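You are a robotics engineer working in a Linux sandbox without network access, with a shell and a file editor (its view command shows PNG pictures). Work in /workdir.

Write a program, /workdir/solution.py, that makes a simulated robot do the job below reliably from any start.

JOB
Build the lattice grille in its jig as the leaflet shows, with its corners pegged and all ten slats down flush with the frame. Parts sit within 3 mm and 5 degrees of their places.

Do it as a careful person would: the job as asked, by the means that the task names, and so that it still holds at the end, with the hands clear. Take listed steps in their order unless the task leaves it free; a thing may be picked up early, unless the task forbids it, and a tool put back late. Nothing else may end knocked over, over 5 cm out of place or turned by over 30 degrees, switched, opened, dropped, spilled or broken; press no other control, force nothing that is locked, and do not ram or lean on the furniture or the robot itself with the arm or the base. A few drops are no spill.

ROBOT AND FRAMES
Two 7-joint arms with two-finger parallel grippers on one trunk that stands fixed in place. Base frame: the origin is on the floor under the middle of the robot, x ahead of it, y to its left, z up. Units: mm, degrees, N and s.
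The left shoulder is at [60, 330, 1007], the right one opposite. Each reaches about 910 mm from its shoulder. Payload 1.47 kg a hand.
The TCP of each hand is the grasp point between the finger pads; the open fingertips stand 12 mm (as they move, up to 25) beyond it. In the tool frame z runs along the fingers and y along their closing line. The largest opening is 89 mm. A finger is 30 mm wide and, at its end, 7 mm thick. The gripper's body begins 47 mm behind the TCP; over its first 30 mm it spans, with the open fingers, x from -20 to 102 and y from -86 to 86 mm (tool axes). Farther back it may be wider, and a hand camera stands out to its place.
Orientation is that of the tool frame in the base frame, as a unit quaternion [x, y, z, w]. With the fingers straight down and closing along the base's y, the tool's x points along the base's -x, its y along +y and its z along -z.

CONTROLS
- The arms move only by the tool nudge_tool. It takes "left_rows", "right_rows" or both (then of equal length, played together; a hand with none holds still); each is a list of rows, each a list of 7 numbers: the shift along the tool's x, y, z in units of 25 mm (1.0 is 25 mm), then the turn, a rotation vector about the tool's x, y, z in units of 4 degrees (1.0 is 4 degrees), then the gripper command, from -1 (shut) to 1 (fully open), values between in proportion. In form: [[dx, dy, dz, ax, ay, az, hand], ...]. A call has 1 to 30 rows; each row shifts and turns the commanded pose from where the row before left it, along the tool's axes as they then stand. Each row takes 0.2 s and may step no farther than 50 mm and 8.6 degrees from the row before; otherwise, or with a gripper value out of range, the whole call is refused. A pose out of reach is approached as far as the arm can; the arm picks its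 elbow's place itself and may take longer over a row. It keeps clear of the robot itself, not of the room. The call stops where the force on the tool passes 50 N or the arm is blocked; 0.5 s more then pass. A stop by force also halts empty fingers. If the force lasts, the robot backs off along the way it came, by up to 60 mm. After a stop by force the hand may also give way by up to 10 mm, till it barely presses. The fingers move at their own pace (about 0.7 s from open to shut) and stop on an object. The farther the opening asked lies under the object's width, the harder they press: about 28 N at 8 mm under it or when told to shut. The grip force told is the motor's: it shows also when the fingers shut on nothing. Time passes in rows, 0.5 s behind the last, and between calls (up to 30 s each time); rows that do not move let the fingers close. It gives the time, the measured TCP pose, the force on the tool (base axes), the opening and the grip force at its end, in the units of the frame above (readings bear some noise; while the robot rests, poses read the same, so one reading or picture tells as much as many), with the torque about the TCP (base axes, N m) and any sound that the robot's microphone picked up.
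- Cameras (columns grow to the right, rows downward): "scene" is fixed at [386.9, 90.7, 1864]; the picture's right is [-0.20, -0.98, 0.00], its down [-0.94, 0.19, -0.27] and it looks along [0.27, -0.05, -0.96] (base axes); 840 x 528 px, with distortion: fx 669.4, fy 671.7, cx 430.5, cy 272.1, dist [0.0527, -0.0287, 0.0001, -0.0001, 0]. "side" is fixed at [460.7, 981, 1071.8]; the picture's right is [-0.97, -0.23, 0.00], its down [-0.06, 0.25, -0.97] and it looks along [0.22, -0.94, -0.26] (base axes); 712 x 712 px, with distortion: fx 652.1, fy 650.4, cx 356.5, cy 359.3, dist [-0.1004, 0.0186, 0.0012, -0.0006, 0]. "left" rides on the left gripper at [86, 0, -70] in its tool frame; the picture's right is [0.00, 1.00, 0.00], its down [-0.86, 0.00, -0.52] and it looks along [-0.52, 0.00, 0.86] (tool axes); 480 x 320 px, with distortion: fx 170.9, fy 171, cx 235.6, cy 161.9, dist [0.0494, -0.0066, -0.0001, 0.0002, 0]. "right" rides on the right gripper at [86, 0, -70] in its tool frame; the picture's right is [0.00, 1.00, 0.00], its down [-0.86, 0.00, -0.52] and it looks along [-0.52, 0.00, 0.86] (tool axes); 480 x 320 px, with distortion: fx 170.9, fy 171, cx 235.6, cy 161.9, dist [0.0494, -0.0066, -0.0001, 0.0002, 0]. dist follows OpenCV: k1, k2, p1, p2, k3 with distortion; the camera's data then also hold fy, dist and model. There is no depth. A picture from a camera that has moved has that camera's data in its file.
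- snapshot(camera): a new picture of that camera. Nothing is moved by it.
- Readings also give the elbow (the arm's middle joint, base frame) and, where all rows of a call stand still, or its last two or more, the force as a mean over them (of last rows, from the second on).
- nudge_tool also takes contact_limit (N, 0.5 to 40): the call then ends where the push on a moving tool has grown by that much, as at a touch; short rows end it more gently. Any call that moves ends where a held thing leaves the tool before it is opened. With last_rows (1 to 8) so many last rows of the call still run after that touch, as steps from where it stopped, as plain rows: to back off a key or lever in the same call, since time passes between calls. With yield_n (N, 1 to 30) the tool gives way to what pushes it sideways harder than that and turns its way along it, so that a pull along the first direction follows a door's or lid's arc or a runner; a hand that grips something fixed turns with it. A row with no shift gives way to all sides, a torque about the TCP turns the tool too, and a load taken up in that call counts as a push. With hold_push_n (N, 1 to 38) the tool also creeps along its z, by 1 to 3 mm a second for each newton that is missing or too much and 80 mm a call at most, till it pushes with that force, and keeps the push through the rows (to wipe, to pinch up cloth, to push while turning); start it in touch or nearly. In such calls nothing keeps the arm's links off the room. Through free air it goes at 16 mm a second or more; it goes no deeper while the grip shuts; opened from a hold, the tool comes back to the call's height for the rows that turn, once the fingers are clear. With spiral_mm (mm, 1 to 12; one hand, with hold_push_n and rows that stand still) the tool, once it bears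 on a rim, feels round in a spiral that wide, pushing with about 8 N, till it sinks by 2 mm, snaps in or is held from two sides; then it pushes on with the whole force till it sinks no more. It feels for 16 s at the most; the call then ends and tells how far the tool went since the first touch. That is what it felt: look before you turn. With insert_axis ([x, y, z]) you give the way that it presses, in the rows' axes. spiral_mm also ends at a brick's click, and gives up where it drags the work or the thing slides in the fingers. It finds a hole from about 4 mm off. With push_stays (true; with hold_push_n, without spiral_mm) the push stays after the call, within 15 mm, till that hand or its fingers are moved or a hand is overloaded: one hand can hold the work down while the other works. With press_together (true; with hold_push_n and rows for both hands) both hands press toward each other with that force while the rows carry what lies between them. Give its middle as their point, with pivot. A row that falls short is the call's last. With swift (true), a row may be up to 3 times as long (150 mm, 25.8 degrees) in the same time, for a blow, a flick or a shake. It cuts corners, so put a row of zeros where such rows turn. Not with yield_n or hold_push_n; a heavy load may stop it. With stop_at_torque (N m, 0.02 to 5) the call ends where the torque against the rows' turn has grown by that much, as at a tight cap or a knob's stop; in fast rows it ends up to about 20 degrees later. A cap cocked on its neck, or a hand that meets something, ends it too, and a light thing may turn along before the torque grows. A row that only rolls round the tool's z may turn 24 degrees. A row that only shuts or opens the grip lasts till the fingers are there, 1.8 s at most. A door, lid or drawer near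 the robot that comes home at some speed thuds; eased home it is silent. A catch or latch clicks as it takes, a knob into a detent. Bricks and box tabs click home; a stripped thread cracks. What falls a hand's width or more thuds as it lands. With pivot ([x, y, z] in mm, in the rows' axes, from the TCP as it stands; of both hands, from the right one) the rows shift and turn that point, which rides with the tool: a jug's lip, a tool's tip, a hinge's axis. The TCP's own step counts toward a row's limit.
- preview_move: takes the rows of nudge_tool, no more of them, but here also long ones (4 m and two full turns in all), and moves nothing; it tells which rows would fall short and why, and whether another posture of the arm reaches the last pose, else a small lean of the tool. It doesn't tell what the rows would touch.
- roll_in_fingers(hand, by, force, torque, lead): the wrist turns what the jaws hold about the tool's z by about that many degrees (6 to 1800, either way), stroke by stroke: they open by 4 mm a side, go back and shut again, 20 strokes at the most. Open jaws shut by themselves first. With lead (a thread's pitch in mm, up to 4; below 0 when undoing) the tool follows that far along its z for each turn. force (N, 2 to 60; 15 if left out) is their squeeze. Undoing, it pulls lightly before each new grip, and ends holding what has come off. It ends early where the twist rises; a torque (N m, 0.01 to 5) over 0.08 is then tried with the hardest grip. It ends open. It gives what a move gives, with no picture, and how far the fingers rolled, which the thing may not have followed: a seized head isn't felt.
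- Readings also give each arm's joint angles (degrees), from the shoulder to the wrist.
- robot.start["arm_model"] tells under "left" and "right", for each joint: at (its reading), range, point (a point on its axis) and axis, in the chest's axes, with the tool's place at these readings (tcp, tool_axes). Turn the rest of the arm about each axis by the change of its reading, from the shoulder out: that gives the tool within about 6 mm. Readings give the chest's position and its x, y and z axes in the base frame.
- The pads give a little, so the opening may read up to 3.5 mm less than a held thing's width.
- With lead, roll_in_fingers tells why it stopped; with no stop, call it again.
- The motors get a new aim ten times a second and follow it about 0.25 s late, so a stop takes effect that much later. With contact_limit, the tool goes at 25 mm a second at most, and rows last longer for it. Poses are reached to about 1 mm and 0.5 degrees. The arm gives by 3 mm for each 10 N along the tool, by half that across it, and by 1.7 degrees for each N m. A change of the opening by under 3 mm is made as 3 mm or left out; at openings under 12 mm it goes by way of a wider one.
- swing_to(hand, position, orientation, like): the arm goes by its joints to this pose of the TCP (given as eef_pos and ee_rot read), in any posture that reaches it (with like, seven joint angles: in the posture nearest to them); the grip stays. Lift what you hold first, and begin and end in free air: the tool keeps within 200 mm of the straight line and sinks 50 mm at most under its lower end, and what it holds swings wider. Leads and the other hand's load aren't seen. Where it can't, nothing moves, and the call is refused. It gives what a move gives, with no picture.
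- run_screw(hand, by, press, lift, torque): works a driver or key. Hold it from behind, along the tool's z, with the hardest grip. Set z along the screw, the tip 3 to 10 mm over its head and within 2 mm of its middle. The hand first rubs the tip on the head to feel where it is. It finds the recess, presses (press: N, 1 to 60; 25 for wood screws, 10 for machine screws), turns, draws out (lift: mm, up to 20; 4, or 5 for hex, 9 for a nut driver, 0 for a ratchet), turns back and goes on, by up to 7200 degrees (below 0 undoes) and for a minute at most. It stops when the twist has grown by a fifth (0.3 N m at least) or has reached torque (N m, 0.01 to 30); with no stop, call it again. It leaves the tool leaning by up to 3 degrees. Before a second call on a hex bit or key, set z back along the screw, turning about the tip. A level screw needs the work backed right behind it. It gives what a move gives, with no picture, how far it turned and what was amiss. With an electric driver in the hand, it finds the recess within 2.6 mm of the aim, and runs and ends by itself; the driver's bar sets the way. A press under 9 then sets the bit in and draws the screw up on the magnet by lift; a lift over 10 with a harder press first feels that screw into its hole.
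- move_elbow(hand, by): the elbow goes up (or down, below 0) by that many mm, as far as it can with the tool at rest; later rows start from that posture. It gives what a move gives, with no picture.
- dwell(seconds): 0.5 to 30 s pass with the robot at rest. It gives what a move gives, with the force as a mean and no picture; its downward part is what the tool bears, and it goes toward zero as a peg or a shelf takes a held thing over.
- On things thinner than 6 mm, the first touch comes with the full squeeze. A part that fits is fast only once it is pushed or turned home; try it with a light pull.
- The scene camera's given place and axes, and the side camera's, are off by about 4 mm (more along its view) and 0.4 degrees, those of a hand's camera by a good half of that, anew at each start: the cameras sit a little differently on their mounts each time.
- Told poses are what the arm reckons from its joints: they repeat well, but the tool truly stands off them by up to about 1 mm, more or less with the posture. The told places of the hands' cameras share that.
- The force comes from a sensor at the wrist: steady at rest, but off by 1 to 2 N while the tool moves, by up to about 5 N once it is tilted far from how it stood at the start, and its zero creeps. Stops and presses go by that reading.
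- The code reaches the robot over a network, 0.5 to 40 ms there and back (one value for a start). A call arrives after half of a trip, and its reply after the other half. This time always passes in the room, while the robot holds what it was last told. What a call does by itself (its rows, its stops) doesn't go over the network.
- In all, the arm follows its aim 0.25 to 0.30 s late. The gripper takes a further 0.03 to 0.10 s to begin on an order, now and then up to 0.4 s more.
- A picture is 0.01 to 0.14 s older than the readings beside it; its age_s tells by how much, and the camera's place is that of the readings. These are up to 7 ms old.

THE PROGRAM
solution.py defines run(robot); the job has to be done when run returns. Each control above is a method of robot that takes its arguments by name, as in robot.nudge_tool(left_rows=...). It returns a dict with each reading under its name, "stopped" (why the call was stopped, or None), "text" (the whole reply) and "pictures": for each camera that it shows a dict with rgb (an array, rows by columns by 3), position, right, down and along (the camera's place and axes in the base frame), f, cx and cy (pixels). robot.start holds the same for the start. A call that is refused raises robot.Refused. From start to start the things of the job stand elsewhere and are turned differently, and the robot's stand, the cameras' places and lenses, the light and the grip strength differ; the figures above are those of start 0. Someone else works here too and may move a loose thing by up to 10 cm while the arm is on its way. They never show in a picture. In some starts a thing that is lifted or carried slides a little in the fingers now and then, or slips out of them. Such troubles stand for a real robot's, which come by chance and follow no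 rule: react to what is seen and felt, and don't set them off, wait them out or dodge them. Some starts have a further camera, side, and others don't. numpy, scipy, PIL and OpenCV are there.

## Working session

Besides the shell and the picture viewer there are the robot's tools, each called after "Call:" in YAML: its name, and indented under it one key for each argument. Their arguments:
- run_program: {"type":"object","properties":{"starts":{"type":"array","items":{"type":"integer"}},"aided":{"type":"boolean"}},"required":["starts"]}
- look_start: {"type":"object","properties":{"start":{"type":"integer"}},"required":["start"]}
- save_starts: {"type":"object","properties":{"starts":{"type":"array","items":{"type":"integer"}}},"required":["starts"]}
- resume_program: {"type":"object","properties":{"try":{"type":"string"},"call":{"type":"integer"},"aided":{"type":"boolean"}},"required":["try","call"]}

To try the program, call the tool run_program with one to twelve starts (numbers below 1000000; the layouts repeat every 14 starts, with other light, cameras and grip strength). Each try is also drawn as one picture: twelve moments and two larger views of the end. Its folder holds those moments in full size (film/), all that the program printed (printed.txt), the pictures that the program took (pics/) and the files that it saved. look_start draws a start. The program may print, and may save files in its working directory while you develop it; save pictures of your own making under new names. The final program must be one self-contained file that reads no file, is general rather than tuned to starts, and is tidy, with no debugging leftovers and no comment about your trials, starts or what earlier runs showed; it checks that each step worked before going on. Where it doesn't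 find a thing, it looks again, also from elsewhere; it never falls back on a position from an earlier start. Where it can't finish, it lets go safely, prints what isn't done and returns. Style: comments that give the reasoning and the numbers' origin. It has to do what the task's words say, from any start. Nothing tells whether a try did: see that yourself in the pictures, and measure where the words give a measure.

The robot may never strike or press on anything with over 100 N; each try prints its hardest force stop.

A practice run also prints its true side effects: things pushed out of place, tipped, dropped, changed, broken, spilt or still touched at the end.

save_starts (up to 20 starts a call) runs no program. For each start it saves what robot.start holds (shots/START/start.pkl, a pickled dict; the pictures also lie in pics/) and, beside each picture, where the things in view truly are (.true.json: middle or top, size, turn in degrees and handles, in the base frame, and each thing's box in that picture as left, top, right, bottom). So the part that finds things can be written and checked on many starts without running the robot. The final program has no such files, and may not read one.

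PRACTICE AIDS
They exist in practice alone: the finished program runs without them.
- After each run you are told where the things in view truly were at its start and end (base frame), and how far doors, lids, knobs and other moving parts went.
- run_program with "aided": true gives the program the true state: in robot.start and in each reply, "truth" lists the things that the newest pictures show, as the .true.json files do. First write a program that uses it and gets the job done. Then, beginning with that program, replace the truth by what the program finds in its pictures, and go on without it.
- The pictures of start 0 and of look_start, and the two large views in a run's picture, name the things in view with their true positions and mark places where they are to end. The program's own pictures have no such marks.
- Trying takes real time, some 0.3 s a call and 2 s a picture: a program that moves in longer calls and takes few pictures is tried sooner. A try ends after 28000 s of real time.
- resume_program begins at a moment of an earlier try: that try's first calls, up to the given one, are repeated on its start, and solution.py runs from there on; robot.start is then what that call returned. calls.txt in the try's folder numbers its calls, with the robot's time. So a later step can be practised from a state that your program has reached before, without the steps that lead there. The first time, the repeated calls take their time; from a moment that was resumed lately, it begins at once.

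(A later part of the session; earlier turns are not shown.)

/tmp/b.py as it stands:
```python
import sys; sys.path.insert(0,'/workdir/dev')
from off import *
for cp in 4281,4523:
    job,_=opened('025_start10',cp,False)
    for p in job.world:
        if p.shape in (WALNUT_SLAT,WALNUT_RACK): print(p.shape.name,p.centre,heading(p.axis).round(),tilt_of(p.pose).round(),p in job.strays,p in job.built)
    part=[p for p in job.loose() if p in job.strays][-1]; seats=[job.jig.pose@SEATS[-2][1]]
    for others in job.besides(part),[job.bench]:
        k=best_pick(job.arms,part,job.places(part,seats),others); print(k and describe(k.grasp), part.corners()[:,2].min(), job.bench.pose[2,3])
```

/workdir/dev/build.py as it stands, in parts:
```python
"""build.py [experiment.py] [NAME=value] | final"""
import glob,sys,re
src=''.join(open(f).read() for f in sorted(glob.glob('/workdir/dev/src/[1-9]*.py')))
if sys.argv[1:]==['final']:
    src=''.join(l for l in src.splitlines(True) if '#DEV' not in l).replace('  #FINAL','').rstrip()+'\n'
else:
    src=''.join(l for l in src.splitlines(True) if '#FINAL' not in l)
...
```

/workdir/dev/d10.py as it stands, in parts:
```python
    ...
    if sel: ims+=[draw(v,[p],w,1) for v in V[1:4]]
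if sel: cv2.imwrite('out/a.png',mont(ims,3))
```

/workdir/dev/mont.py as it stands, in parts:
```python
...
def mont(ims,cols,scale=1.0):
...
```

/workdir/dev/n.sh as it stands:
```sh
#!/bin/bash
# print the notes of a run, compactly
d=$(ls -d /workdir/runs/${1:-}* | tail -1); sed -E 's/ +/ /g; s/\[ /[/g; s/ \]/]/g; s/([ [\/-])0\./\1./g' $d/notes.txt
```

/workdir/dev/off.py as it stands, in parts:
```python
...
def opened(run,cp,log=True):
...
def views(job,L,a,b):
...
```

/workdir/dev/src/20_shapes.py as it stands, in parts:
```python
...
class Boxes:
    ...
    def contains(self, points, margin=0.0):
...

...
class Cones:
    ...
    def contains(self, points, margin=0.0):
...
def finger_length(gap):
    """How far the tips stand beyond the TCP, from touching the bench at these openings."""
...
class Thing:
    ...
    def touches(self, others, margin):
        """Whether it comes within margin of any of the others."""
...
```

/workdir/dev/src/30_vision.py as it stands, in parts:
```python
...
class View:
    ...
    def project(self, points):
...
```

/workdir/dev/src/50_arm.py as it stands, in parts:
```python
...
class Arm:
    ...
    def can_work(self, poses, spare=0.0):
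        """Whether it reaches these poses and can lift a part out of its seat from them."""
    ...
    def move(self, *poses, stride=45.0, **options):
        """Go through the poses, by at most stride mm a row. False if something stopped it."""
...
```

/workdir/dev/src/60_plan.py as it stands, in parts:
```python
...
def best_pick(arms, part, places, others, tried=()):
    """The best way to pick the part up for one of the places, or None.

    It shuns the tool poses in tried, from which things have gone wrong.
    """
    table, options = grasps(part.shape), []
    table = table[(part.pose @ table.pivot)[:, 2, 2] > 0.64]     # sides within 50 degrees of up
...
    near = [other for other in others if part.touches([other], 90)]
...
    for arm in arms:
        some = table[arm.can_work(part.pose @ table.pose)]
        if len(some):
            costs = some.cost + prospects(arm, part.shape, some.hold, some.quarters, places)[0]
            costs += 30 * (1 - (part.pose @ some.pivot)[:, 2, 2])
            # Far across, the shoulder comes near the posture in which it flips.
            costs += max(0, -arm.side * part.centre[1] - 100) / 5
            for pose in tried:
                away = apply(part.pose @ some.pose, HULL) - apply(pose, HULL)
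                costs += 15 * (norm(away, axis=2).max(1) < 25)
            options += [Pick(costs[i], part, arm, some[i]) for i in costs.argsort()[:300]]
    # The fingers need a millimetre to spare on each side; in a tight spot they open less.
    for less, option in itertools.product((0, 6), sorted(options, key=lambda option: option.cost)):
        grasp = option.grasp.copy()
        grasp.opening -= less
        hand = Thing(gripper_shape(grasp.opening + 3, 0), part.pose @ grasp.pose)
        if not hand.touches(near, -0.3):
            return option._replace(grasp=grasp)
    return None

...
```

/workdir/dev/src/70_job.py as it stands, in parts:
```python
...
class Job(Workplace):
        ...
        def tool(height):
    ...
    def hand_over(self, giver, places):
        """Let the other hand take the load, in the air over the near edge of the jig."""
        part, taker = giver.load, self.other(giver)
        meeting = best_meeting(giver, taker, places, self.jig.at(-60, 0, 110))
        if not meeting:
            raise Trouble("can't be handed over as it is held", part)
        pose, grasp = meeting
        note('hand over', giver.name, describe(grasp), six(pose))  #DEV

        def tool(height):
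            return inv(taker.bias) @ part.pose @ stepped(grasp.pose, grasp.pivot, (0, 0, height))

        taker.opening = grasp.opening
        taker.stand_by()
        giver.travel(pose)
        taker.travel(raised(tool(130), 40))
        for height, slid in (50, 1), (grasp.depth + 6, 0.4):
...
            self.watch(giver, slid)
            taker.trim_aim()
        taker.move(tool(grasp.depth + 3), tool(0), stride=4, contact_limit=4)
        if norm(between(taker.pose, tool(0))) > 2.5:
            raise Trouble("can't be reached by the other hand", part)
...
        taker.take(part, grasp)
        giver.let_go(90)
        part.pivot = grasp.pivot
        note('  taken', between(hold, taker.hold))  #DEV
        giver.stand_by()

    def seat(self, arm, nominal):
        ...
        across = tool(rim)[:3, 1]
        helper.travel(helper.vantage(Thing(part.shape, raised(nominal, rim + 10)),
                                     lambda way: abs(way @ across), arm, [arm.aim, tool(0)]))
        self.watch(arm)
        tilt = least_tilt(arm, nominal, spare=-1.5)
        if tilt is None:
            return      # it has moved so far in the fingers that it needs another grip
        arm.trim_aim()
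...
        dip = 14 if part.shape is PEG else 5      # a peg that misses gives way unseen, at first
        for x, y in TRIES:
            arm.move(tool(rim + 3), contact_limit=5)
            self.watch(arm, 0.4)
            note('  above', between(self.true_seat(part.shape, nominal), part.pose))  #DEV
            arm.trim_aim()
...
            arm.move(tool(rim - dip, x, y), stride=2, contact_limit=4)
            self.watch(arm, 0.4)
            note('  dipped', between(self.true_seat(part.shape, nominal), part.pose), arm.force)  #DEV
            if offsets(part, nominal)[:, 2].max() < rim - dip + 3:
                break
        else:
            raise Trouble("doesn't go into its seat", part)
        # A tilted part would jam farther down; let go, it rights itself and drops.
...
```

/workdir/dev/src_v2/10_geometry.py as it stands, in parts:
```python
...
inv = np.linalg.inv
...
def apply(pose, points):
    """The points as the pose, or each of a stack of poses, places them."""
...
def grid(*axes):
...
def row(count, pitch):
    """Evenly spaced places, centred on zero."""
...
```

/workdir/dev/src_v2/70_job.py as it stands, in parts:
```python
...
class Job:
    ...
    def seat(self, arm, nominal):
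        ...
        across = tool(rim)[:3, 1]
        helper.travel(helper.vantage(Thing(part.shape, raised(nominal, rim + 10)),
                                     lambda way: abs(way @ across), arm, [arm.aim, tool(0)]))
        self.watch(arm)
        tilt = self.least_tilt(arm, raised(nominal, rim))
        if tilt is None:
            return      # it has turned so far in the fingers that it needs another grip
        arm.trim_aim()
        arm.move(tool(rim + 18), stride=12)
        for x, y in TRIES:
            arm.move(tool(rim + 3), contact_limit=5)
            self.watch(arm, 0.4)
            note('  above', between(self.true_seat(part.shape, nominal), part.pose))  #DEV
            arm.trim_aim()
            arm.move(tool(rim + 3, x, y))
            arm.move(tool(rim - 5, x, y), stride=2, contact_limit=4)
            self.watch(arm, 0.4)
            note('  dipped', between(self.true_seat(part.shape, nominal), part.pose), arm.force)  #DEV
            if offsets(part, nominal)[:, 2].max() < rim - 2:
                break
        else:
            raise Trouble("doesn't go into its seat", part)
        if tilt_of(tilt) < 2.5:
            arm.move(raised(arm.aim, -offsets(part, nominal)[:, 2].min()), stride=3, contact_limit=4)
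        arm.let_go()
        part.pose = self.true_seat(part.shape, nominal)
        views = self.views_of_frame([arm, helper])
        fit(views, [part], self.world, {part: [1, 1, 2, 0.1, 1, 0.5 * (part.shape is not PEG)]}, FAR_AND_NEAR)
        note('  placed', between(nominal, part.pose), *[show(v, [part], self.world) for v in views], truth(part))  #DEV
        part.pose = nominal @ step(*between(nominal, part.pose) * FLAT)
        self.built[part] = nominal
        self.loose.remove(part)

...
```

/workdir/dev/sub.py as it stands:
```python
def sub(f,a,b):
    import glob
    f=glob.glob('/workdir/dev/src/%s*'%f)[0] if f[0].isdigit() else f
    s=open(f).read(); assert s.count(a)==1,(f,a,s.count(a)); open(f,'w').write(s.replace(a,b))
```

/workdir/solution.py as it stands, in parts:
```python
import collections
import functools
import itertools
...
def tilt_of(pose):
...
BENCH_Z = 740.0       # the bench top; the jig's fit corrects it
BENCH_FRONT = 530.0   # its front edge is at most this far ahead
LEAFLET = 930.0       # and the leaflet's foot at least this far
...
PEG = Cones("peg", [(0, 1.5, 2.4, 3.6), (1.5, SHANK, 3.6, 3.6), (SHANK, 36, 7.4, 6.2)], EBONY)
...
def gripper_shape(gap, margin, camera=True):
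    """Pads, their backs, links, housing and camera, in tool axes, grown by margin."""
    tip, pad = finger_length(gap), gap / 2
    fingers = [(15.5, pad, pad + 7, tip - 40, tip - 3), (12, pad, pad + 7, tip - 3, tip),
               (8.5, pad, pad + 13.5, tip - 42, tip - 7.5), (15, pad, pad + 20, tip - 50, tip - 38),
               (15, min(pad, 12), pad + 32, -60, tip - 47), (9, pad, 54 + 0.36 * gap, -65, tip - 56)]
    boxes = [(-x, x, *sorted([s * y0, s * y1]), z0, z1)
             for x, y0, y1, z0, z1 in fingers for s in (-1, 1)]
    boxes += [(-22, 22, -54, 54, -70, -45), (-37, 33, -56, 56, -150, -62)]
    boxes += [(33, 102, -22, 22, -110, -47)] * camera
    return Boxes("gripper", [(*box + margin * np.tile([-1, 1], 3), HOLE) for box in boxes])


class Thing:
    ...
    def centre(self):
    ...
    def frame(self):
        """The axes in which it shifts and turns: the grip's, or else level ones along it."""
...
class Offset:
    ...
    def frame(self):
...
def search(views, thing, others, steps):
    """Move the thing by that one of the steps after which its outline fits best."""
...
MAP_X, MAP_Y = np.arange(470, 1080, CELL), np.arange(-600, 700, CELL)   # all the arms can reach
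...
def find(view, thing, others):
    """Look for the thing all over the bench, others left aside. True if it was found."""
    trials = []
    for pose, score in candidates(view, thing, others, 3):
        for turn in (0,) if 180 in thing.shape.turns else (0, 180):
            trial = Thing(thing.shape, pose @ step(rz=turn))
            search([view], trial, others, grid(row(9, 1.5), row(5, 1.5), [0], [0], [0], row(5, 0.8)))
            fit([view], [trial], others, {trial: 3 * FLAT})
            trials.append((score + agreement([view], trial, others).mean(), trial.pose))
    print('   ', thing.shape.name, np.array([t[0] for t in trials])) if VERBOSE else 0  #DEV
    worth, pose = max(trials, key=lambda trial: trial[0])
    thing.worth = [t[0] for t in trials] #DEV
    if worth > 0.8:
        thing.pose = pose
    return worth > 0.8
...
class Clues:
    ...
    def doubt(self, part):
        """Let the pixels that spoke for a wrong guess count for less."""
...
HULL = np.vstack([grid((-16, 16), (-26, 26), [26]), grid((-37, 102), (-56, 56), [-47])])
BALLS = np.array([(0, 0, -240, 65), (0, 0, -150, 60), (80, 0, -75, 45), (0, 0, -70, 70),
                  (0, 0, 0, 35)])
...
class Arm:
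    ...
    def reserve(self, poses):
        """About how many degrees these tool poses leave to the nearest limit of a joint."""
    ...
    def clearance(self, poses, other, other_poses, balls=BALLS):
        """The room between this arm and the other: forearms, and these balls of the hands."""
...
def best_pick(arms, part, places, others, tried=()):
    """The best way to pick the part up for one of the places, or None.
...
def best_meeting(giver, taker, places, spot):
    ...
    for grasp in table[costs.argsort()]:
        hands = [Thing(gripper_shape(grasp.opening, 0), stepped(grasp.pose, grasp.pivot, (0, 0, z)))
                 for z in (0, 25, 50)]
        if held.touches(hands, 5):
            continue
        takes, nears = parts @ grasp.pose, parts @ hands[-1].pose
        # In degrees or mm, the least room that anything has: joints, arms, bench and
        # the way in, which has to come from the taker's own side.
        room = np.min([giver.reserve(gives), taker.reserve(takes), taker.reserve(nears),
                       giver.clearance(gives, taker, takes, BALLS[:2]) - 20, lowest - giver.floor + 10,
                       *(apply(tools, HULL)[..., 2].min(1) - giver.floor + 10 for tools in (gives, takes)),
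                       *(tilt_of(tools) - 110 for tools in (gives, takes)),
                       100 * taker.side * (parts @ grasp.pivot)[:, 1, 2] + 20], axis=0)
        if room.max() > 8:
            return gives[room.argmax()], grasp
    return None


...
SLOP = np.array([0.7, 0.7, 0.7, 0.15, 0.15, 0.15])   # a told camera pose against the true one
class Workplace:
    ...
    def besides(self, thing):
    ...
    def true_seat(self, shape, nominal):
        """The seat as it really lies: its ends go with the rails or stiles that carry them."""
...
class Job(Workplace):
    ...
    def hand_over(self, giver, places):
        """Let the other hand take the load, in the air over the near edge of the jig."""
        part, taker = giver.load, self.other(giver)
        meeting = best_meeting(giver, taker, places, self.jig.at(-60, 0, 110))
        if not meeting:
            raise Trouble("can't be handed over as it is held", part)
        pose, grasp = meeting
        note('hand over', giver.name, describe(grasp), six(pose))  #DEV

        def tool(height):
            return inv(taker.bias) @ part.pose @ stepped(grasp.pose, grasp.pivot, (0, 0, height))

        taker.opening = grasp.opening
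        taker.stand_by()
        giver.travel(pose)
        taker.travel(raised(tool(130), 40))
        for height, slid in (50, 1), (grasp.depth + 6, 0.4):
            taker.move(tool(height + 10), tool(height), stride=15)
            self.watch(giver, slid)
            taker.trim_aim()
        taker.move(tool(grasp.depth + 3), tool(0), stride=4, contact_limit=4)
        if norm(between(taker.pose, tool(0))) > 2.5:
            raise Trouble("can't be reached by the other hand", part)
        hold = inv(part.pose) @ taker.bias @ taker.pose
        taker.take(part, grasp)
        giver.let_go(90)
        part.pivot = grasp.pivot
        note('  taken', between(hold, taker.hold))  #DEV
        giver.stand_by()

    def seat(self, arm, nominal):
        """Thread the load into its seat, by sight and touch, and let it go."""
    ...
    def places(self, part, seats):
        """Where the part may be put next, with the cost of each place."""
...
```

```bash
cd /workdir/dev; cat > /tmp/e.py <<'E'
import sys; sys.path.insert(0,'/workdir/dev')
from sub import sub
sub('60','''    for arm in arms:
        some = table[arm.can_work(part.pose @ table.pose)]
''','''    # A quick test of the fingertips weeds out most grasps for which there is no room.
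    near = [other for other in others if part.touches([other], 90)]
    for other, (x, side) in itertools.product(near, grid(row(3, 12), (-1, 1))):
        tips = np.c_[np.full(len(table), x), side * (table.opening / 2 + 3),
                     finger_length(table.opening)]
        tips = apply(inv(other.pose) @ part.pose @ table.pose, tips[:, None])[:, 0]
        table = table[~other.shape.contains(tips, -0.5)]
    for arm in arms:
        some = table[arm.can_work(part.pose @ table.pose)]
''')
sub('60','''    near = [other for other in others if part.touches([other], 90)]
    # The fingers need''','''    # The fingers need''')
sub('70','taker.move(tool(height + 10), tool(height), stride=15)','taker.move(tool(height + 10), tool(height), contact_limit=6)')
sub('70','''        arm.move(tool(rim + 18), stride=12)
''','''        arm.move(tool(rim + 18), contact_limit=6)
''')
sub('70','arm.move(tool(rim + 3, x, y))','arm.move(tool(rim + 3, x, y), contact_limit=5)')
sub('70','''        hold = inv(part.pose) @ taker.bias @ taker.pose
''','''        hold = inv(part.pose) @ taker.bias @ taker.pose  #DEV
''')
E
python /tmp/e.py; sed -i 's/if p in job.strays\]\[0\]/if p in job.strays][-1]/' /tmp/b.py; timeout 500 python /tmp/b.py | grep -v ^wal; cat t9.py; timeout 550 python t9.py 2>&1 | cut -c1-400 | tail -16
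```

```text
q1 s-2 t1 p10 r0 d6 739.2952634156143 740.1166666666667
q1 s2 t1 p10 r0 d6 739.2952634156143 740.1166666666667
q1 s-2 t1 p10 r0 d6 739.066853290727 740.1166666666667
q1 s-2 t1 p10 r0 d6 739.066853290727 740.1166666666667
# offline: the plan for every layout
from t5 import *
import t5
exec(open('devkit.py').read().split('DROP, SEED')[0].split('def describe')[1].join(['def describe','']).split('def packv')[0])
for s in range(14):
    arms,jig,world,loose=layout(s); st,_=shot(s); r=R(); r.start=st
    job=Job(r); job.world=world; job.bench,job.jig=world[:2]; line='%2d x%d'%(s,jig.pose[0,3]); t0=time.process_time()
    while job.vacancies() and line.count('PUSH')<5:
        shape=job.vacancies()[0][0]; seats=[q for k,q in job.vacancies() if k is shape]
        parts=[p for p in job.loose() if p.shape is shape]
        picks=[best_pick(job.arms,p,job.places(p,seats),job.besides(p)) for p in parts]
        if not any(picks):
            p=min(parts,key=lambda p:p.centre[0]); t1=time.process_time(); plan=best_push(job.arms,p,job.places(p,seats),job.besides(p))
            if not plan: line+=' NOPUSH'; break
            line+=' PUSH%s l%d-%d(%.0fs)'%(plan[3][:2].round(),180-tilt_of(plan[1]),180-tilt_of(plan[2]),time.process_time()-t1); p.pose=step(*plan[3])@p.pose; continue
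        k=min(filter(None,picks),key=lambda k:k.cost); pl=job.places(k.part,seats)
        _,[n]=prospects(k.arm,shape,k.grasp.hold[None],k.grasp.quarters,pl)
        if shape in BARS or k.cost>10: line+=' [%s %s %s %.0f]'%(shape.name[0],k.arm.name[0],describe(k.grasp)[3:],k.cost)
        if n<0: line+=' HANDOVER'; n=0
        k.part.pose=pl[n][0]
        if is_among(pl[n][0],seats): job.built[k.part]=pl[n][0]
        else: line+='>'
    print(line,'%.0fs'%(time.process_time()-t0),flush=True)
 0 x734 [r l s0 t1 p5 r-0 d18 41]> [r l s2 t-1 p30 r0 d18 35] [r l s0 t1 p10 r0 d18 0] [s r s0 t-1 p35 r-6 d18 6] PUSH[-15.   3.] l39-39(1s) [s r s1 t-1 p20 r-18 d18 20]> [s l s0 t1 p30 r0 d18 2] [w l s-1 t1 p20 r0 d12 17] 9s
 1 x735 [r l s0 t1 p5 r-0 d18 42]> [r l s1 t-1 p30 r0 d18 35] [r l s0 t1 p10 r0 d18 0] [s r s1 t-1 p30 r-9 d18 9] PUSH[-35.  -1.] l32-32(1s) [s r s0 t1 p10 r15 d18 8] [w l s-1 t1 p20 r0 d12 19] 6s
 2 x734 [r l s0 t1 p5 r-0 d18 41]> [r l s2 t-1 p30 r0 d18 35] [r l s0 t1 p10 r0 d18 0] [s r s1 t-1 p25 r-12 d18 10] [s r s-2 t1 p40 r18 d18 26]> [s r s0 t1 p10 r0 d18 0] [w l s-1 t1 p15 r-0 d12 20] 7s
 3 x734 [r l s0 t1 p5 r-0 d18 41]> [r l s2 t-1 p25 r-0 d18 34] [r l s0 t1 p10 r0 d18 0] [s r s0 t-1 p35 r-18 d18 12] PUSH[-35.  -1.] l32-32(1s) [s r s0 t1 p5 r15 d18 8] [w l s-2 t1 p15 r-0 d12 19] 7s
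 4 x735 [r l s0 t1 p5 r-0 d18 41]> [r l s2 t-1 p30 r0 d18 35] [r l s0 t1 p10 r0 d18 0] [s r s0 t-1 p40 r-12 d18 9] PUSH[-50.   4.] l48-38(1s) [s r s1 t-1 p10 r-18 d18 19]> [s l s0 t1 p30 r0 d18 2] [w l s-1 t1 p20 r0 d12 17] 7s
 5 x734 [r l s0 t1 p5 r-0 d18 41]> [r l s2 t-1 p25 r-0 d18 34] [r l s0 t1 p10 r0 d18 0] [s r s0 t1 p20 r3 d18 8]> [s l s0 t-1 p10 r0 d18 0] PUSH[-49. -10.] l46-37(1s) PUSH[-15.  -3.] l32-32(1s) [s r s0 t1 p10 r18 d18 9] [w l s-2 t1 p15 r-0 d12 19] 8s
 6 x734 [r l s0 t1 p5 r-0 d18 41]> [r l s2 t-1 p30 r0 d18 35] [r l s0 t1 p10 r0 d18 0] [s r s0 t-1 p35 r-15 d18 10] PUSH[-35.   2.] l35-35(1s) [s r s0 t1 p5 r18 d18 10] [w l s-1 t1 p20 r0 d12 17] 6s
 7 x733 [r l s0 t1 p5 r-0 d18 41]> [r l s2 t-1 p25 r-0 d18 34] [r l s0 t1 p10 r0 d18 0] [s r s0 t-1 p35 r-6 d18 6] [s r s0 t1 p10 r18 d18 9] [w l s-1 t1 p20 r0 d12 17] 5s
 8 x732 [r l s0 t1 p5 r-0 d18 40]> [r l s1 t-1 p35 r0 d18 34] [r l s0 t1 p10 r0 d18 0] [s r s0 t-1 p35 r-12 d18 8] PUSH[-15.   1.] l28-28(1s) [s r s0 t1 p10 r18 d18 9] [w l s-1 t1 p20 r0 d12 17] 6s
 9 x735 [r l s0 t1 p5 r-0 d18 41]> [r l s2 t-1 p30 r0 d18 35] [r l s0 t1 p10 r0 d18 0] [s r s0 t1 p10 r9 d18 10]> [s l s0 t-1 p10 r0 d18 0] PUSH[-50.  -1.] l39-35(1s) [s r s0 t1 p10 r18 d18 9] [w l s-1 t1 p15 r-0 d12 20] 6s
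10 x734 [r l s0 t1 p5 r-0 d18 41]> [r l s2 t-1 p25 r-0 d18 34] [r l s0 t1 p10 r0 d18 0] [s r s0 t-1 p35 r-6 d18 6] [s r s0 t1 p10 r18 d18 9] [w l s-1 t1 p15 r-0 d12 18] 5s
11 x736 [r l s0 t1 p5 r-0 d18 42]> [r l s1 t-1 p35 r0 d18 36] [r l s0 t1 p10 r0 d18 0] [s r s0 t-1 p40 r-9 d18 8] PUSH[-15.   2.] l28-28(1s) [s r s0 t1 p5 r18 d18 10] [w l s-1 t1 p20 r0 d12 19] 6s
12 x734 [r l s0 t1 p5 r-0 d18 41]> [r l s2 t-1 p30 r0 d18 35] [r l s0 t1 p10 r0 d18 0] [s r s0 t-1 p35 r-6 d18 6] PUSH[-23.  -9.] l39-37(1s) [s r s-1 t1 p15 r18 d18 12] [w l s-1 t1 p20 r0 d12 17] 7s
13 x734 [r l s0 t1 p5 r-0 d18 41]> [r l s2 t-1 p30 r0 d18 35] [r l s0 t1 p10 r0 d18 0] [s r s0 t1 p10 r6 d18 9]> [s l s0 t-1 p10 r0 d18 0] [s r s-2 t1 p15 r18 d18 18] [w l s-1 t1 p20 r0 d12 17] 5s
```

```bash
cd /workdir/dev; cat > /tmp/e.py <<'E'
import sys; sys.path.insert(0,'/workdir/dev')
from sub import sub
sub('45','''    spots = grid(MAP_X[::2], MAP_Y[::2], BENCH_Z + np.array([10, 22, 34, 50]))
    strips, up = spots.reshape(len(MAP_X[::2]), -1, 3), np.array([0, 0, 1])
''','''    # From lying on the bench to standing on the frame.
    ahead, heights = np.arange(BENCH_FRONT, LEAFLET + 50, 4), BENCH_Z + np.array([10, 22, 34, 50])
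    spots = grid(ahead, MAP_Y[::2], heights)
    strips, up = spots.reshape(len(ahead), -1, 3), np.array([0, 0, 1])
''')
sub('45','''    return there
''','''    return there and part.centre[0] > BENCH_FRONT - 20      # the floor is as dark as a peg
''')
sub('70','''            if attempt == 5:
''','''            if attempt == 3:
''')
sub('70','''            for clue in wide:
                clue.doubt(suspect)
''','''            wide += close
            for clue in wide:
                clue.doubt(suspect)
''')
E
python /tmp/e.py; python build.py final; awk 'length>100 {print FILENAME":"FNR": "length}' ../solution.py | wc -l;  awk 'length>100 {print FNR": "$0}' ../solution.py; python -m pyflakes ../solution.py 2>&1 | head; ls src
```

```text
1879 lines
10
271:                (15, min(pad, 12), pad + 32, -60, tip - 47), (9, pad, 54 + 0.36 * gap, -65, tip - 56)]
474:             lost |= ((far > depth[:, None] + 50) & ((ahead < BENCH_FRONT) | (ahead > LEAFLET))).any(1)
650:             search([view], trial, others, grid(row(9, 1.5), row(5, 1.5), [0], [0], [0], row(5, 0.8)))
848:         self.floor = BENCH_Z + TRAVEL_HEIGHT     # hand and load stay over this height when they travel
1305:                        giver.clearance(gives, taker, takes, BALLS[:2]) - 20, lowest - giver.floor + 10,
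1306:                        *(apply(tools, HULL)[..., 2].min(1) - giver.floor + 10 for tools in (gives, takes)),
1391:         """One by one: the scene camera's view with the arms aside, then each hand's from high up."""
1489:         slack = {view.slop: SLOP for view in views} | {bar: [0.2, 0.2, 0, 0, 0, 0.1] for bar in bars}
1536:         part.pose, turn = self.true_seat(part.shape, nominal), 120 / part.length * (part.shape is not PEG)
1802:         picks = [best_pick(self.arms, part, self.places(part, seats), self.besides(part), self.tried)
python3.13: No module named pyflakes
10_geometry.py
20_shapes.py
30_vision.py
40_survey.py
45_stray.py
50_arm.py
60_plan.py
70_job.py
```

```bash
cd /workdir/dev; cat > /tmp/e.py <<'E'
import sys; sys.path.insert(0,'/workdir/dev')
from sub import sub
sub('10','''import collections
''','''"""Builds the lattice grille in its jig, in the leaflet's order.

Two rails, two stiles on their laps, four corner pegs, six maple slats with
the notches up, four walnut slats with the notches down.

The scene camera finds the things on the bench. The joints have only 0.4 mm of
play, which is less than the cameras' mounts and the arms are off. So the hands'
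cameras are calibrated on the jig, and each part is measured against the jig by
both of them while it hangs over its seat. Once let go, it is measured again and
pressed down if it stands proud. Every approach to anything stops at a light touch.
A part that has slipped or was moved is searched for and taken again, however it lies.
"""

import collections
''')
sub('20','''    fingers = [(15.5, pad, pad + 7, tip - 40, tip - 3), (12, pad, pad + 7, tip - 3, tip),
               (8.5, pad, pad + 13.5, tip - 42, tip - 7.5), (15, pad, pad + 20, tip - 50, tip - 38),
               (15, min(pad, 12), pad + 32, -60, tip - 47), (9, pad, 54 + 0.36 * gap, -65, tip - 56)]
''','''    fingers = [(12, pad, pad + 7, tip - 3, tip),
               (15.5, pad, pad + 7, tip - 40, tip - 3),
               (8.5, pad, pad + 13.5, tip - 42, tip - 7.5),
               (15, pad, pad + 20, tip - 50, tip - 38),
               (15, min(pad, 12), pad + 32, -60, tip - 47),
               (9, pad, 54 + 0.36 * gap, -65, tip - 56)]
''')
sub('30','''            lost |= ((far > depth[:, None] + 50) & ((ahead < BENCH_FRONT) | (ahead > LEAFLET))).any(1)
''','''            unknown = (ahead < BENCH_FRONT) | (ahead > LEAFLET)
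            lost |= (unknown & (far > depth[:, None] + 50)).any(1)
''')
sub('40','''    trials = []
    for pose, score''','''    trials, steps = [], grid(row(9, 1.5), row(5, 1.5), [0], [0], [0], row(5, 0.8))
    for pose, score''')
sub('40','search([view], trial, others, grid(row(9, 1.5), row(5, 1.5), [0], [0], [0], row(5, 0.8)))','search([view], trial, others, steps)')
sub('50','# hand and load stay over this height when they travel','# hand and load travel over this height')
sub('60','''        room = np.min([giver.reserve(gives), taker.reserve(takes), taker.reserve(nears),
                       giver.clearance(gives, taker, takes, BALLS[:2]) - 20, lowest - giver.floor + 10,
                       *(apply(tools, HULL)[..., 2].min(1) - giver.floor + 10 for tools in (gives, takes)),
                       *(tilt_of(tools) - 110 for tools in (gives, takes)),
''','''        heights = [lowest] + [apply(tools, HULL)[..., 2].min(1) for tools in (gives, takes)]
        room = np.min([giver.reserve(gives), taker.reserve(takes), taker.reserve(nears),
                       giver.clearance(gives, taker, takes, BALLS[:2]) - 20,
                       np.min(heights, axis=0) - giver.floor + 10,
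                       tilt_of(gives) - 110, tilt_of(takes) - 110,
''')
sub('70','''"""One by one: the scene camera's view with the arms aside, then each hand's from high up."""''','''"""In turn: the scene camera's view with the arms aside, then each hand's from high up."""''')
sub('70','''        slack = {view.slop: SLOP for view in views} | {bar: [0.2, 0.2, 0, 0, 0, 0.1] for bar in bars}
''','''        slack = {view.slop: SLOP for view in views}
        slack |= {bar: [0.2, 0.2, 0, 0, 0, 0.1] for bar in bars}
''')
sub('70','''        part.pose, turn = self.true_seat(part.shape, nominal), 120 / part.length * (part.shape is not PEG)
''','''        part.pose = self.true_seat(part.shape, nominal)
        turn = 120 / part.length * (part.shape is not PEG)
''')
sub('70','''        picks = [best_pick(self.arms, part, self.places(part, seats), self.besides(part), self.tried)
                 for part in parts]
''','''        picks = [best_pick(self.arms, part, self.places(part, seats), self.besides(part),
                           self.tried) for part in parts]
''')
E
python /tmp/e.py; python build.py final;  awk 'length>100 {print FNR": "$0}' ../solution.py; rm -f ../runs/02[0-4]*/log.pkl ../runs/01*/log.pkl; python build.py
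```

```text
1899 lines
2031 lines
```

Call:
run_program:
  starts: [27,28,29,30]

```text
start 27: the program ran to its end; ended at 1012 s after 656 calls; force stops 0; side effects: none; picture: runs/026_start27/film.png
truly, at the start (base frame, mm): long frame rail middle [691.0, 217.0, 754.0], turned -2.0 degrees; short frame stile middle [800.0, -310.0, 754.0], turned -84.0 degrees; long frame rail middle [707.0, 281.0, 754.0], turned 3.0 degrees; short frame stile middle [894.0, -320.0, 754.0], turned -65.0 degrees; maple slat middle [547.0, -316.0, 758.0], turned -86.0 degrees; maple slat middle [585.0, -313.0, 758.0], turned -86.0 degrees; maple slat middle [623.0, -310.0, 758.0], turned -86.0 degrees; maple slat middle [661.0, -308.0, 758.0], turned -86.0 degrees; maple slat middle [699.0, -305.0, 758.0], turned -86.0 degrees; maple slat middle [737.0, -303.0, 758.0], turned -86.0 degrees; walnut slat middle [718.0, 460.0, 758.0], turned -11.0 degrees; walnut slat middle [711.0, 423.0, 758.0], turned -11.0 degrees; walnut slat middle [703.0, 386.0, 758.0], turned -11.0 degrees; walnut slat middle [696.0, 349.0, 758.0], turned -11.0 degrees; corner peg middle [572.0, 90.0, 761.0], turned -102.0 degrees; corner peg middle [563.0, 45.0, 761.0], turned -102.0 degrees
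truly, at the end (base frame, mm): long frame rail middle [643.0, 20.0, 763.0], turned -90.0 degrees; short frame stile middle [734.0, 144.0, 763.0], turned 180.0 degrees; long frame rail middle [827.0, 19.0, 763.0], turned 90.0 degrees; short frame stile middle [735.0, -106.0, 763.0], turned 0.0 degrees; maple slat middle [735.0, -64.0, 765.0], turned 180.0 degrees; maple slat middle [735.0, -31.0, 765.0], turned 0.0 degrees; maple slat middle [734.0, 2.0, 765.0], turned 180.0 degrees; maple slat middle [734.0, 36.0, 765.0], turned 180.0 degrees; maple slat middle [734.0, 69.0, 765.0], turned 180.0 degrees; maple slat middle [734.0, 103.0, 765.0], turned 0.0 degrees; walnut slat middle [684.0, 20.0, 765.0], turned -90.0 degrees; walnut slat middle [718.0, 19.0, 765.0], turned -90.0 degrees; walnut slat middle [751.0, 19.0, 765.0], turned -90.0 degrees; walnut slat middle [785.0, 19.0, 765.0], turned -90.0 degrees; corner peg middle [643.0, 145.0, 771.0], turned -178.0 degrees; corner peg middle [643.0, -105.0, 771.0], turned -178.0 degrees
The grille is built: frame pegged, all ten slats flush.

start 28: the program ran to its end; ended at 1069 s after 694 calls; force stops 0; side effects: none; picture: runs/026_start28/film.png
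truly, at the start (base frame, mm): long frame rail middle [684.0, 205.0, 754.0], turned 2.0 degrees; short frame stile middle [800.0, -324.0, 754.0], turned -95.0 degrees; long frame rail middle [676.0, 285.0, 754.0], turned -14.0 degrees; short frame stile middle [888.0, -194.0, 754.0], turned -102.0 degrees; maple slat middle [541.0, -259.0, 758.0], turned -86.0 degrees; maple slat middle [579.0, -256.0, 758.0], turned -86.0 degrees; maple slat middle [617.0, -254.0, 758.0], turned -86.0 degrees; maple slat middle [655.0, -251.0, 758.0], turned -86.0 degrees; maple slat middle [692.0, -248.0, 758.0], turned -86.0 degrees; maple slat middle [730.0, -246.0, 758.0], turned -86.0 degrees; walnut slat middle [689.0, 482.0, 758.0], turned 6.0 degrees; walnut slat middle [694.0, 444.0, 758.0], turned 6.0 degrees; walnut slat middle [698.0, 406.0, 758.0], turned 6.0 degrees; walnut slat middle [702.0, 369.0, 758.0], turned 6.0 degrees; corner peg middle [578.0, 40.0, 761.0], turned -93.0 degrees; corner peg middle [576.0, -6.0, 761.0], turned -93.0 degrees
truly, at the end (base frame, mm): long frame rail middle [827.0, 20.0, 763.0], turned 90.0 degrees; short frame stile middle [735.0, 145.0, 763.0], turned -180.0 degrees; long frame rail middle [644.0, 20.0, 763.0], turned -90.0 degrees; short frame stile middle [736.0, -105.0, 763.0], turned 0.0 degrees; maple slat middle [736.0, -64.0, 765.0], turned -180.0 degrees; maple slat middle [735.0, -31.0, 765.0], turned 0.0 degrees; maple slat middle [735.0, 3.0, 765.0], turned 0.0 degrees; maple slat middle [735.0, 36.0, 765.0], turned -180.0 degrees; maple slat middle [735.0, 70.0, 765.0], turned -180.0 degrees; maple slat middle [735.0, 103.0, 765.0], turned 0.0 degrees; walnut slat middle [786.0, 19.0, 765.0], turned -90.0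 degrees; walnut slat middle [752.0, 20.0, 765.0], turned -90.0 degrees; walnut slat middle [718.0, 20.0, 765.0], turned -90.0 degrees; walnut slat middle [685.0, 19.0, 765.0], turned 90.0 degrees; corner peg middle [643.0, 145.0, 771.0], turned -179.0 degrees; corner peg middle [644.0, -105.0, 771.0], turned 180.0 degrees
The grille is built: frame pegged, all ten slats flush.

start 29: the program ran to its end; ended at 1226 s after 790 calls; force stops 0; side effects: none; picture: runs/026_start29/film.png
truly, at the start (base frame, mm): long frame rail middle [721.0, 210.0, 754.0], turned 3.0 degrees; short frame stile middle [807.0, -330.0, 754.0], turned -93.0 degrees; long frame rail middle [705.0, 273.0, 754.0], turned 2.0 degrees; short frame stile middle [876.0, -303.0, 754.0], turned -89.0 degrees; maple slat middle [540.0, -243.0, 758.0], turned -93.0 degrees; maple slat middle [578.0, -245.0, 758.0], turned -93.0 degrees; maple slat middle [616.0, -247.0, 758.0], turned -93.0 degrees; maple slat middle [654.0, -250.0, 758.0], turned -93.0 degrees; maple slat middle [691.0, -252.0, 758.0], turned -93.0 degrees; maple slat middle [729.0, -254.0, 758.0], turned -93.0 degrees; walnut slat middle [751.0, 467.0, 758.0], turned 7.0 degrees; walnut slat middle [755.0, 429.0, 758.0], turned 7.0 degrees; walnut slat middle [760.0, 391.0, 758.0], turned 7.0 degrees; walnut slat middle [764.0, 353.0, 758.0], turned 7.0 degrees; corner peg middle [538.0, 32.0, 761.0], turned -81.0 degrees; corner peg middle [545.0, -13.0, 761.0], turned -81.0 degrees
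truly, at the end (base frame, mm): long frame rail middle [643.0, 20.0, 763.0], turned -90.0 degrees; short frame stile middle [734.0, 145.0, 763.0], turned 180.0 degrees; long frame rail middle [827.0, 19.0, 763.0], turned 90.0 degrees; short frame stile middle [735.0, -105.0, 763.0], turned 0.0 degrees; maple slat middle [735.0, -64.0, 765.0], turned 180.0 degrees; maple slat middle [735.0, -30.0, 765.0], turned 180.0 degrees; maple slat middle [735.0, 3.0, 765.0], turned 0.0 degrees; maple slat middle [735.0, 36.0, 765.0], turned 180.0 degrees; maple slat middle [734.0, 70.0, 765.0], turned 180.0 degrees; maple slat middle [734.0, 103.0, 765.0], turned 180.0 degrees; walnut slat middle [785.0, 19.0, 765.0], turned -90.0 degrees; walnut slat middle [751.0, 20.0, 765.0], turned -90.0 degrees; walnut slat middle [718.0, 20.0, 765.0], turned -90.0 degrees; walnut slat middle [684.0, 20.0, 765.0], turned 90.0 degrees; corner peg middle [643.0, 145.0, 771.0], turned -3.0 degrees; corner peg middle [643.0, -105.0, 771.0], turned 159.0 degrees
Setback: the peg doesn't go into its seat.
The grille is built: frame pegged, all ten slats flush.

start 30: the program ran to its end; ended at 1091 s after 705 calls; force stops 0; side effects: none; picture: runs/026_start30/film.png
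truly, at the start (base frame, mm): long frame rail middle [693.0, 226.0, 754.0], turned 1.0 degrees; short frame stile middle [819.0, -279.0, 754.0], turned -89.0 degrees; long frame rail middle [762.0, 274.0, 754.0], turned 2.0 degrees; short frame stile middle [926.0, -300.0, 754.0], turned -56.0 degrees; maple slat middle [560.0, -236.0, 758.0], turned -107.0 degrees; maple slat middle [596.0, -247.0, 758.0], turned -107.0 degrees; maple slat middle [632.0, -258.0, 758.0], turned -107.0 degrees; maple slat middle [669.0, -269.0, 758.0], turned -107.0 degrees; maple slat middle [705.0, -280.0, 758.0], turned -107.0 degrees; maple slat middle [741.0, -291.0, 758.0], turned -107.0 degrees; walnut slat middle [693.0, 462.0, 758.0], turned 1.0 degrees; walnut slat middle [694.0, 424.0, 758.0], turned 1.0 degrees; walnut slat middle [695.0, 386.0, 758.0], turned 1.0 degrees; walnut slat middle [696.0, 348.0, 758.0], turned 1.0 degrees; corner peg middle [552.0, 26.0, 761.0], turned -90.0 degrees; corner peg middle [552.0, -20.0, 761.0], turned -90.0 degrees
truly, at the end (base frame, mm): long frame rail middle [827.0, 20.0, 763.0], turned 90.0 degrees; short frame stile middle [735.0, 145.0, 763.0], turned 180.0 degrees; long frame rail middle [643.0, 20.0, 763.0], turned -90.0 degrees; short frame stile middle [734.0, -104.0, 763.0], turned 0.0 degrees; maple slat middle [734.0, -63.0, 765.0], turned -180.0 degrees; maple slat middle [735.0, -30.0, 765.0], turned 0.0 degrees; maple slat middle [735.0, 3.0, 765.0], turned 0.0 degrees; maple slat middle [735.0, 37.0, 765.0], turned 180.0 degrees; maple slat middle [735.0, 70.0, 765.0], turned 0.0 degrees; maple slat middle [735.0, 104.0, 765.0], turned 180.0 degrees; walnut slat middle [785.0, 20.0, 765.0], turned -90.0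 degrees; walnut slat middle [751.0, 20.0, 765.0], turned -90.0 degrees; walnut slat middle [718.0, 20.0, 765.0], turned -90.0 degrees; walnut slat middle [684.0, 20.0, 765.0], turned -90.0 degrees; corner peg middle [643.0, 146.0, 771.0], turned -180.0 degrees; corner peg middle [643.0, -104.0, 771.0], turned -179.0 degrees
The grille is built: frame pegged, all ten slats flush.
```

```bash
cd /workdir/dev; for s in 27 28 29 30; do ./z.sh 026_start$s; done; grep -n "TROUBLE" ../runs/026_start29/notes.txt; ./n.sh 026_start29 | grep -B42 -A8 "TROUBLE" | cut -c1-170
```

```text
|1 |2 |3 |4 |5 |6 |7 |8 |9 |10 |11 |12 |13 |14 |15 |16 |17 [656]cpu 95 time 1012.2
|1 |2 |3 push loc(882,-193,754 t1) |4 |5 |6 |7 |8 |9 |10 |11 |12 |13 |14 |15 |16 |17 SHORT[694] [694]cpu 116 time 1068.6
|1 |2 |3 push loc(856,-301,752 t0) |4 |5 |6 |7 [377] peg doesn't go into its seat; loc(716,-9,754 t81) pick:rq1 hand |8 |9 |10 |11 |12 |13 |14 |15 |16 |17 [790]cpu 124 time 1226.0
|1 |2 |3 |4 |5 |6 |7 |8 |9 |10 |11 |12 |13 |14 |15 press[571] SHORT[578] SHORT[580] |16 |17 [705]cpu 111 time 1091.5
126:[377] TROUBLE the peg doesn't go into its seat
[252] sight peg [-.17 .18 -.04 . . -4.42] #56 26/.96/.15 [.14 .83] 
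[254] gap 14.8 [-.1 -.8 .8]
[255] seat peg left tilt .0
[260] held [1.15 -.2 .49 .14 -.09 -.] #57 28/1.00/.10 #58 41/1.00/.12 [.82 .9]
[265] above [.49 1.69 27.66 -. .28 .11]
[270] dipped [.04 .08 9.86 -.13 .39 .15] [-.1 .6 .1]
[276] placed [-.86 .1 .13 -.09 .04 .] #59 26/1.00/.27 #60 34/.91/.21 [.29 .83] [.6 .79] 
[276] == checkpoint 276 built 6
[276] pick left q0 s0 t1 p10 r0 d10 .0
[280] sight peg [.4 .33 -.02 . . -1.55] #61 26/1.00/.13 [.29 .83] 
[283] sight peg [.04 -.02 -.15 . . -2.99] #62 24/.83/.52 [.4 .74] 
[285] gap 14.8 [.7 -.1 1.5]
[286] seat peg left tilt .0
[291] held [1.12 -.5 -.37 -.11 1.63 .02] #63 31/1.00/.13 #64 41/.85/.19 [.86 .74]
[296] above [-.04 .16 26.94 -.05 .25 .]
[301] dipped [.12 -.18 9.59 -.06 .34 .03] [.3 .2 .2]
[307] placed [-.33 -.66 .18 -.1 .04 -.] #65 22/.95/.20 #66 36/1.00/.27 [.14 .8] [.72 .82] 
[307] == checkpoint 307 built 7
[307] pick left q0 s0 t1 p10 r0 d10 .0
[311] sight peg [.67 .31 . . . .88] #67 26/1.00/.08 [.29 .83] 
[314] sight peg [-.36 -.35 -.13 . . -5.01] #68 25/.80/.36 [.29 .76] 
[316] gap 14.8 [.2 -.5 .7]
[317] seat peg left tilt .0
[322] held [-3.33 -.35 -.3 .06 -6.68 -.] #69 37/.78/.24 #70 44/.73/.11 [.63 .71]
[327] above [1.13 .04 26.07 -.13 -.25 -.25]
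[329] STOP row 9 ( touch
[332] dipped [-.01 .06 16.03 -.13 -.37 -.25] [.4 . .]
[336] above [.27 -.15 26.82 -.12 .45 .16]
[338] STOP row 9 ( touch
[341] dipped [-.41 -.2 15.9 -.18 .43 .24] [. -.1 -.2]
[345] above [-.98 .49 26.8 .19 .02 .22]
[347] STOP row 5 ( touch
[350] dipped [1.36 .05 22.64 .24 -.02 -.28] [.3 -.5 -.1]
[354] above [-.07 -.35 26.44 -.15 -.24 .17]
[356] STOP row 8 ( touch
[359] dipped [-.36 -.2 16.53 -.15 .24 .16] [.5 . .]
[363] above [-.43 .12 26.65 -.15 .34 .18]
[365] STOP row 9 ( touch
[368] dipped [-.07 -.21 16.28 -.1 .32 -.26] [.3 -.2 .1]
[372] above [-.1 .99 27.18 .34 -.11 .06]
[374] STOP row 8 ( touch
[377] dipped [.13 -.03 15.64 .3 -.1 .13] [.4 -.2 .1]
[377] TROUBLE the peg doesn't go into its seat
[381] STOP row 9 ( touch
[383] == checkpoint 383 built 7
[398] locate peg True [715.6 -9.05 753.75] yaw 94 tilt 81 [.8, .52] #71 72/.32/.54 #72 82/.39/.53 #73 84/.57/.72 #74 85/.11/1.15 
[398] == checkpoint 398 built 7
[398] pick right q1 s0 t0 p5 r-0 d5 95.3
[405] gap 8.0 [-.4 -.4 -.6]
[406] hand over right q0 s0 t1 p10 r0 d10 [678.62 -8.51 892.57 -107.89 93.16 47.17]
[418] gap 14.8 [-2.5 1.4 .3]
```

View /workdir/runs/026_start29/film.png

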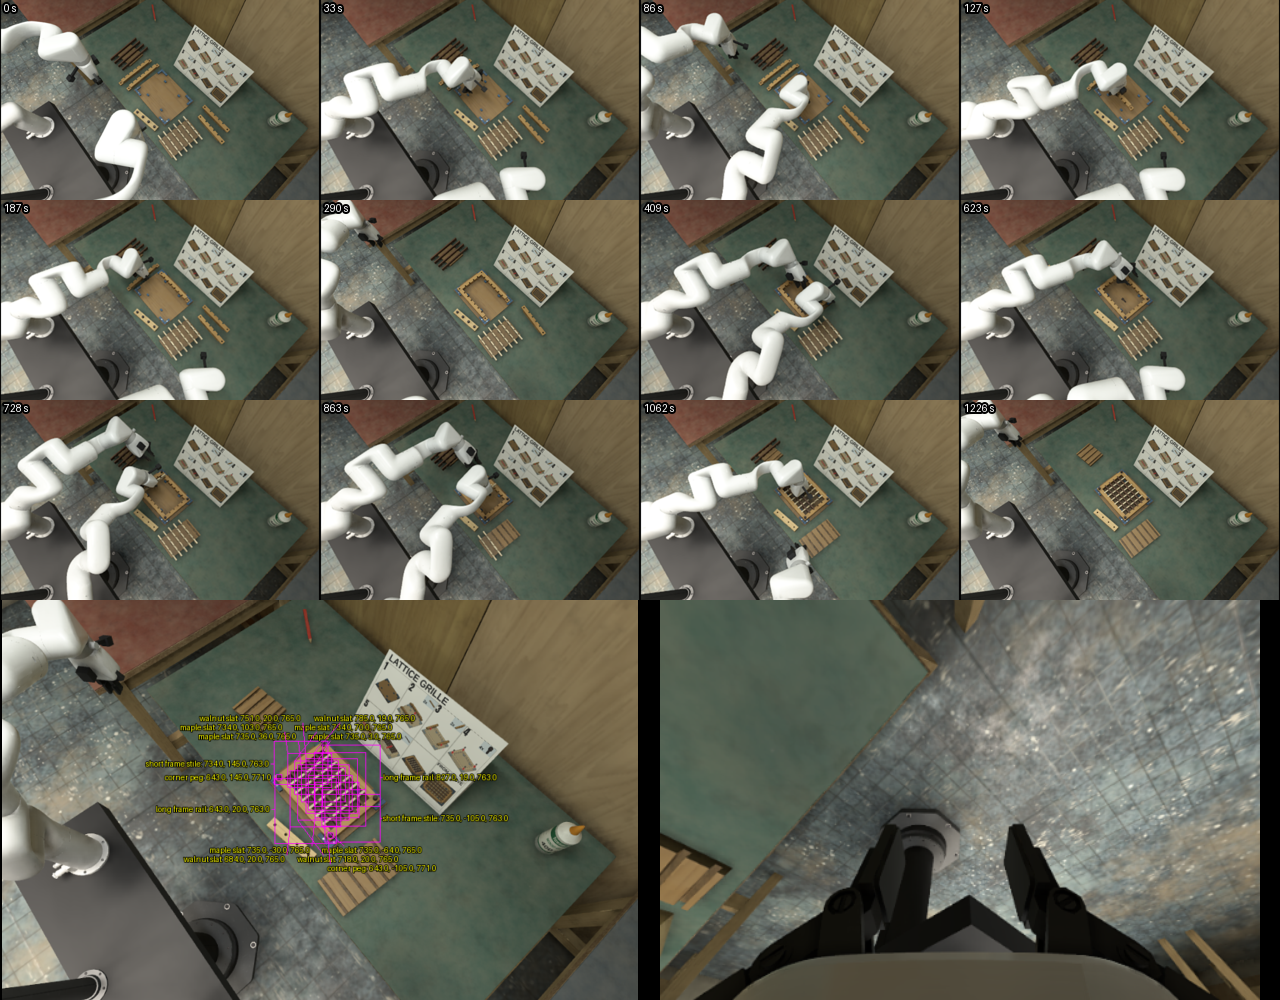

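```bash
cd /workdir/dev; cat > /tmp/a.py <<'E'
import sys; sys.path.insert(0,'/workdir/dev')
from off import *
job,L=opened('026_start29',307); ims=[]
for a,n in (321,69),(322,70),(326,0),(327,0),(331,0),(332,0):
    v=views(job,L,a,a)[0]; p=v.project(apply(job.arms[0].pose,[(0,0,35)]))[0]
    im=cv2.resize(cv2.getRectSubPix(v.rgb[...,::-1].astype(np.uint8),(80,80),tuple(p)),None,fx=5,fy=5,interpolation=cv2.INTER_CUBIC)
    if n: im=cv2.resize(cv2.getRectSubPix(cv2.imread('../runs/026_start29/seen/%03d.jpg'%n),(160,160),tuple(2*p)),None,fx=2.5,fy=2.5,interpolation=cv2.INTER_CUBIC)
    im=(255*(im/255.)**.6).astype(np.uint8); cv2.putText(im,str(a),(3,20),0,.6,(255,255,255),2); ims.append(im)
cv2.imwrite('out/a.png',mont(ims[::2]+ims[1::2],3))
E
timeout 200 python /tmp/a.py; for r in ../runs/02[2-6]*; do grep -A1 'seat peg' $r/notes.txt | grep held | sed -E 's/ +/ /g; s/\[ /[/g' | awk -v r=${r##*/} '{ if ($7>3 || $7<-3) print r,$0}' | cut -c1-140; done; cat ../runs/02[2-6]*/notes.txt | grep -c 'seat peg';  ./n.sh 026_start30 | grep -B10 -A9 "press" | cut -c1-170; ./n.sh 026_start28 | tail -3
```

```text
024_start5 [371] held [5.07 0.02 0.64 0.03 9.15 -0. ] #83 7/1.00/0.24 #84 47/0.00/9.00 [0. 0.21]
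024_start5 [453] held [0.91 -0.26 3.65 1.03 -5.93 0.04] #101 33/0.94/0.19 #102 37/1.00/0.11 [0.82 0.87]
024_start5 [646] held [0.36 -0.54 4.45 -0.14 -5.39 -0.01] #149 24/0.96/0.13 #150 39/1.00/0.18 [0.78 0.88]
024_start9 [459] held [1.39 0.13 3.64 0.75 -4.33 -0.02] #107 28/0.93/0.09 #108 36/1.00/0.10 [0.78 0.86]
024_start9 [534] held [6.35 0.47 9.29 0.34 8.98 -0.03] #123 24/0.96/0.04 #124 30/1.00/0.13 [0.64 0.88]
026_start29 [322] held [-3.33 -0.35 -0.3 0.06 -6.68 -0. ] #69 37/0.78/0.24 #70 44/0.73/0.11 [0.63 0.71]
47
[547] sight walnut slat [. -.13 -.15 . . -.02] #141 82/.96/.28 [.91 .] 
[549] gap 7.9 [-.3 -.1 .]
[550] seat walnut slat left tilt .0
[555] held [.49 -.04 1.09 . -.27 .06] #142 60/.87/.41 #143 59/.80/.18 [.81 .52]
[560] held [-.11 .29 -1.43 . -.6 -.19] #144 56/.62/.18 #145 67/.61/.36 [.55 .64]
[560] above [-.04 .22 25.51 -.06 -.68 -.45]
[565] held [-.17 -.39 .32 .01 .31 -.15] #146 60/.65/.20 #147 23/.78/.14 [.6 .67]
[565] dipped [-.14 .21 19.8 .11 .04 -.] [-.3 -.2 -.3]
[566] STOP row 6 ( touch
[571] placed [-1.12 -.15 5.77 -. 2.92 .04] #148 139/.66/.26 #149 37/.59/.35 [.64 .] [.57 .1] 
[571] press left [11.89 -.38] 12
[578] SHORT left [-.25 .26 -5.66 . .16 -.11] [27.3, 59.4, -16.3, 55.1, 15.0, 67.3, 102.8]
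[580] SHORT left [-.73 -.5 6.3 .16 .16 -.08] [27.3, 58.1, -16.5, 53.5, 14.6, 70.4, 103.2]
[589] placed [-.53 -.45 .18 .02 -.02 .19] #150 192/.64/.13 #151 182/.63/.12 #152 139/.98/.12 [.62 .] [.63 .15] [.94 .62] 
[589] == checkpoint 589 built 16
[589] pick left q0 s-1 t1 p20 r0 d12 2.6
[592] sight walnut slat [-1.35 .18 .02 . . .05] #153 106/.99/.16 [.95 .6] 
[595] sight walnut slat [. -.54 -.02 . . .27] #154 76/.96/.29 [.9 .] 
[597] gap 7.9 [-.2 .2 .]
[598] seat walnut slat left tilt .0
[691] placed [.19 .72 -.42 -. .13 .16] #213 118/.62/.06 #214 76/.86/.09 [.6 .27] [.8 .] 
[694] SHORT right [5.09 -1.13 4.26 .17 -.19 -.57] [22.5, 25.1, -71.3, 116.6, 28.4, 58.5, -20.9]
[694] cpu 116 time 1068.6
```

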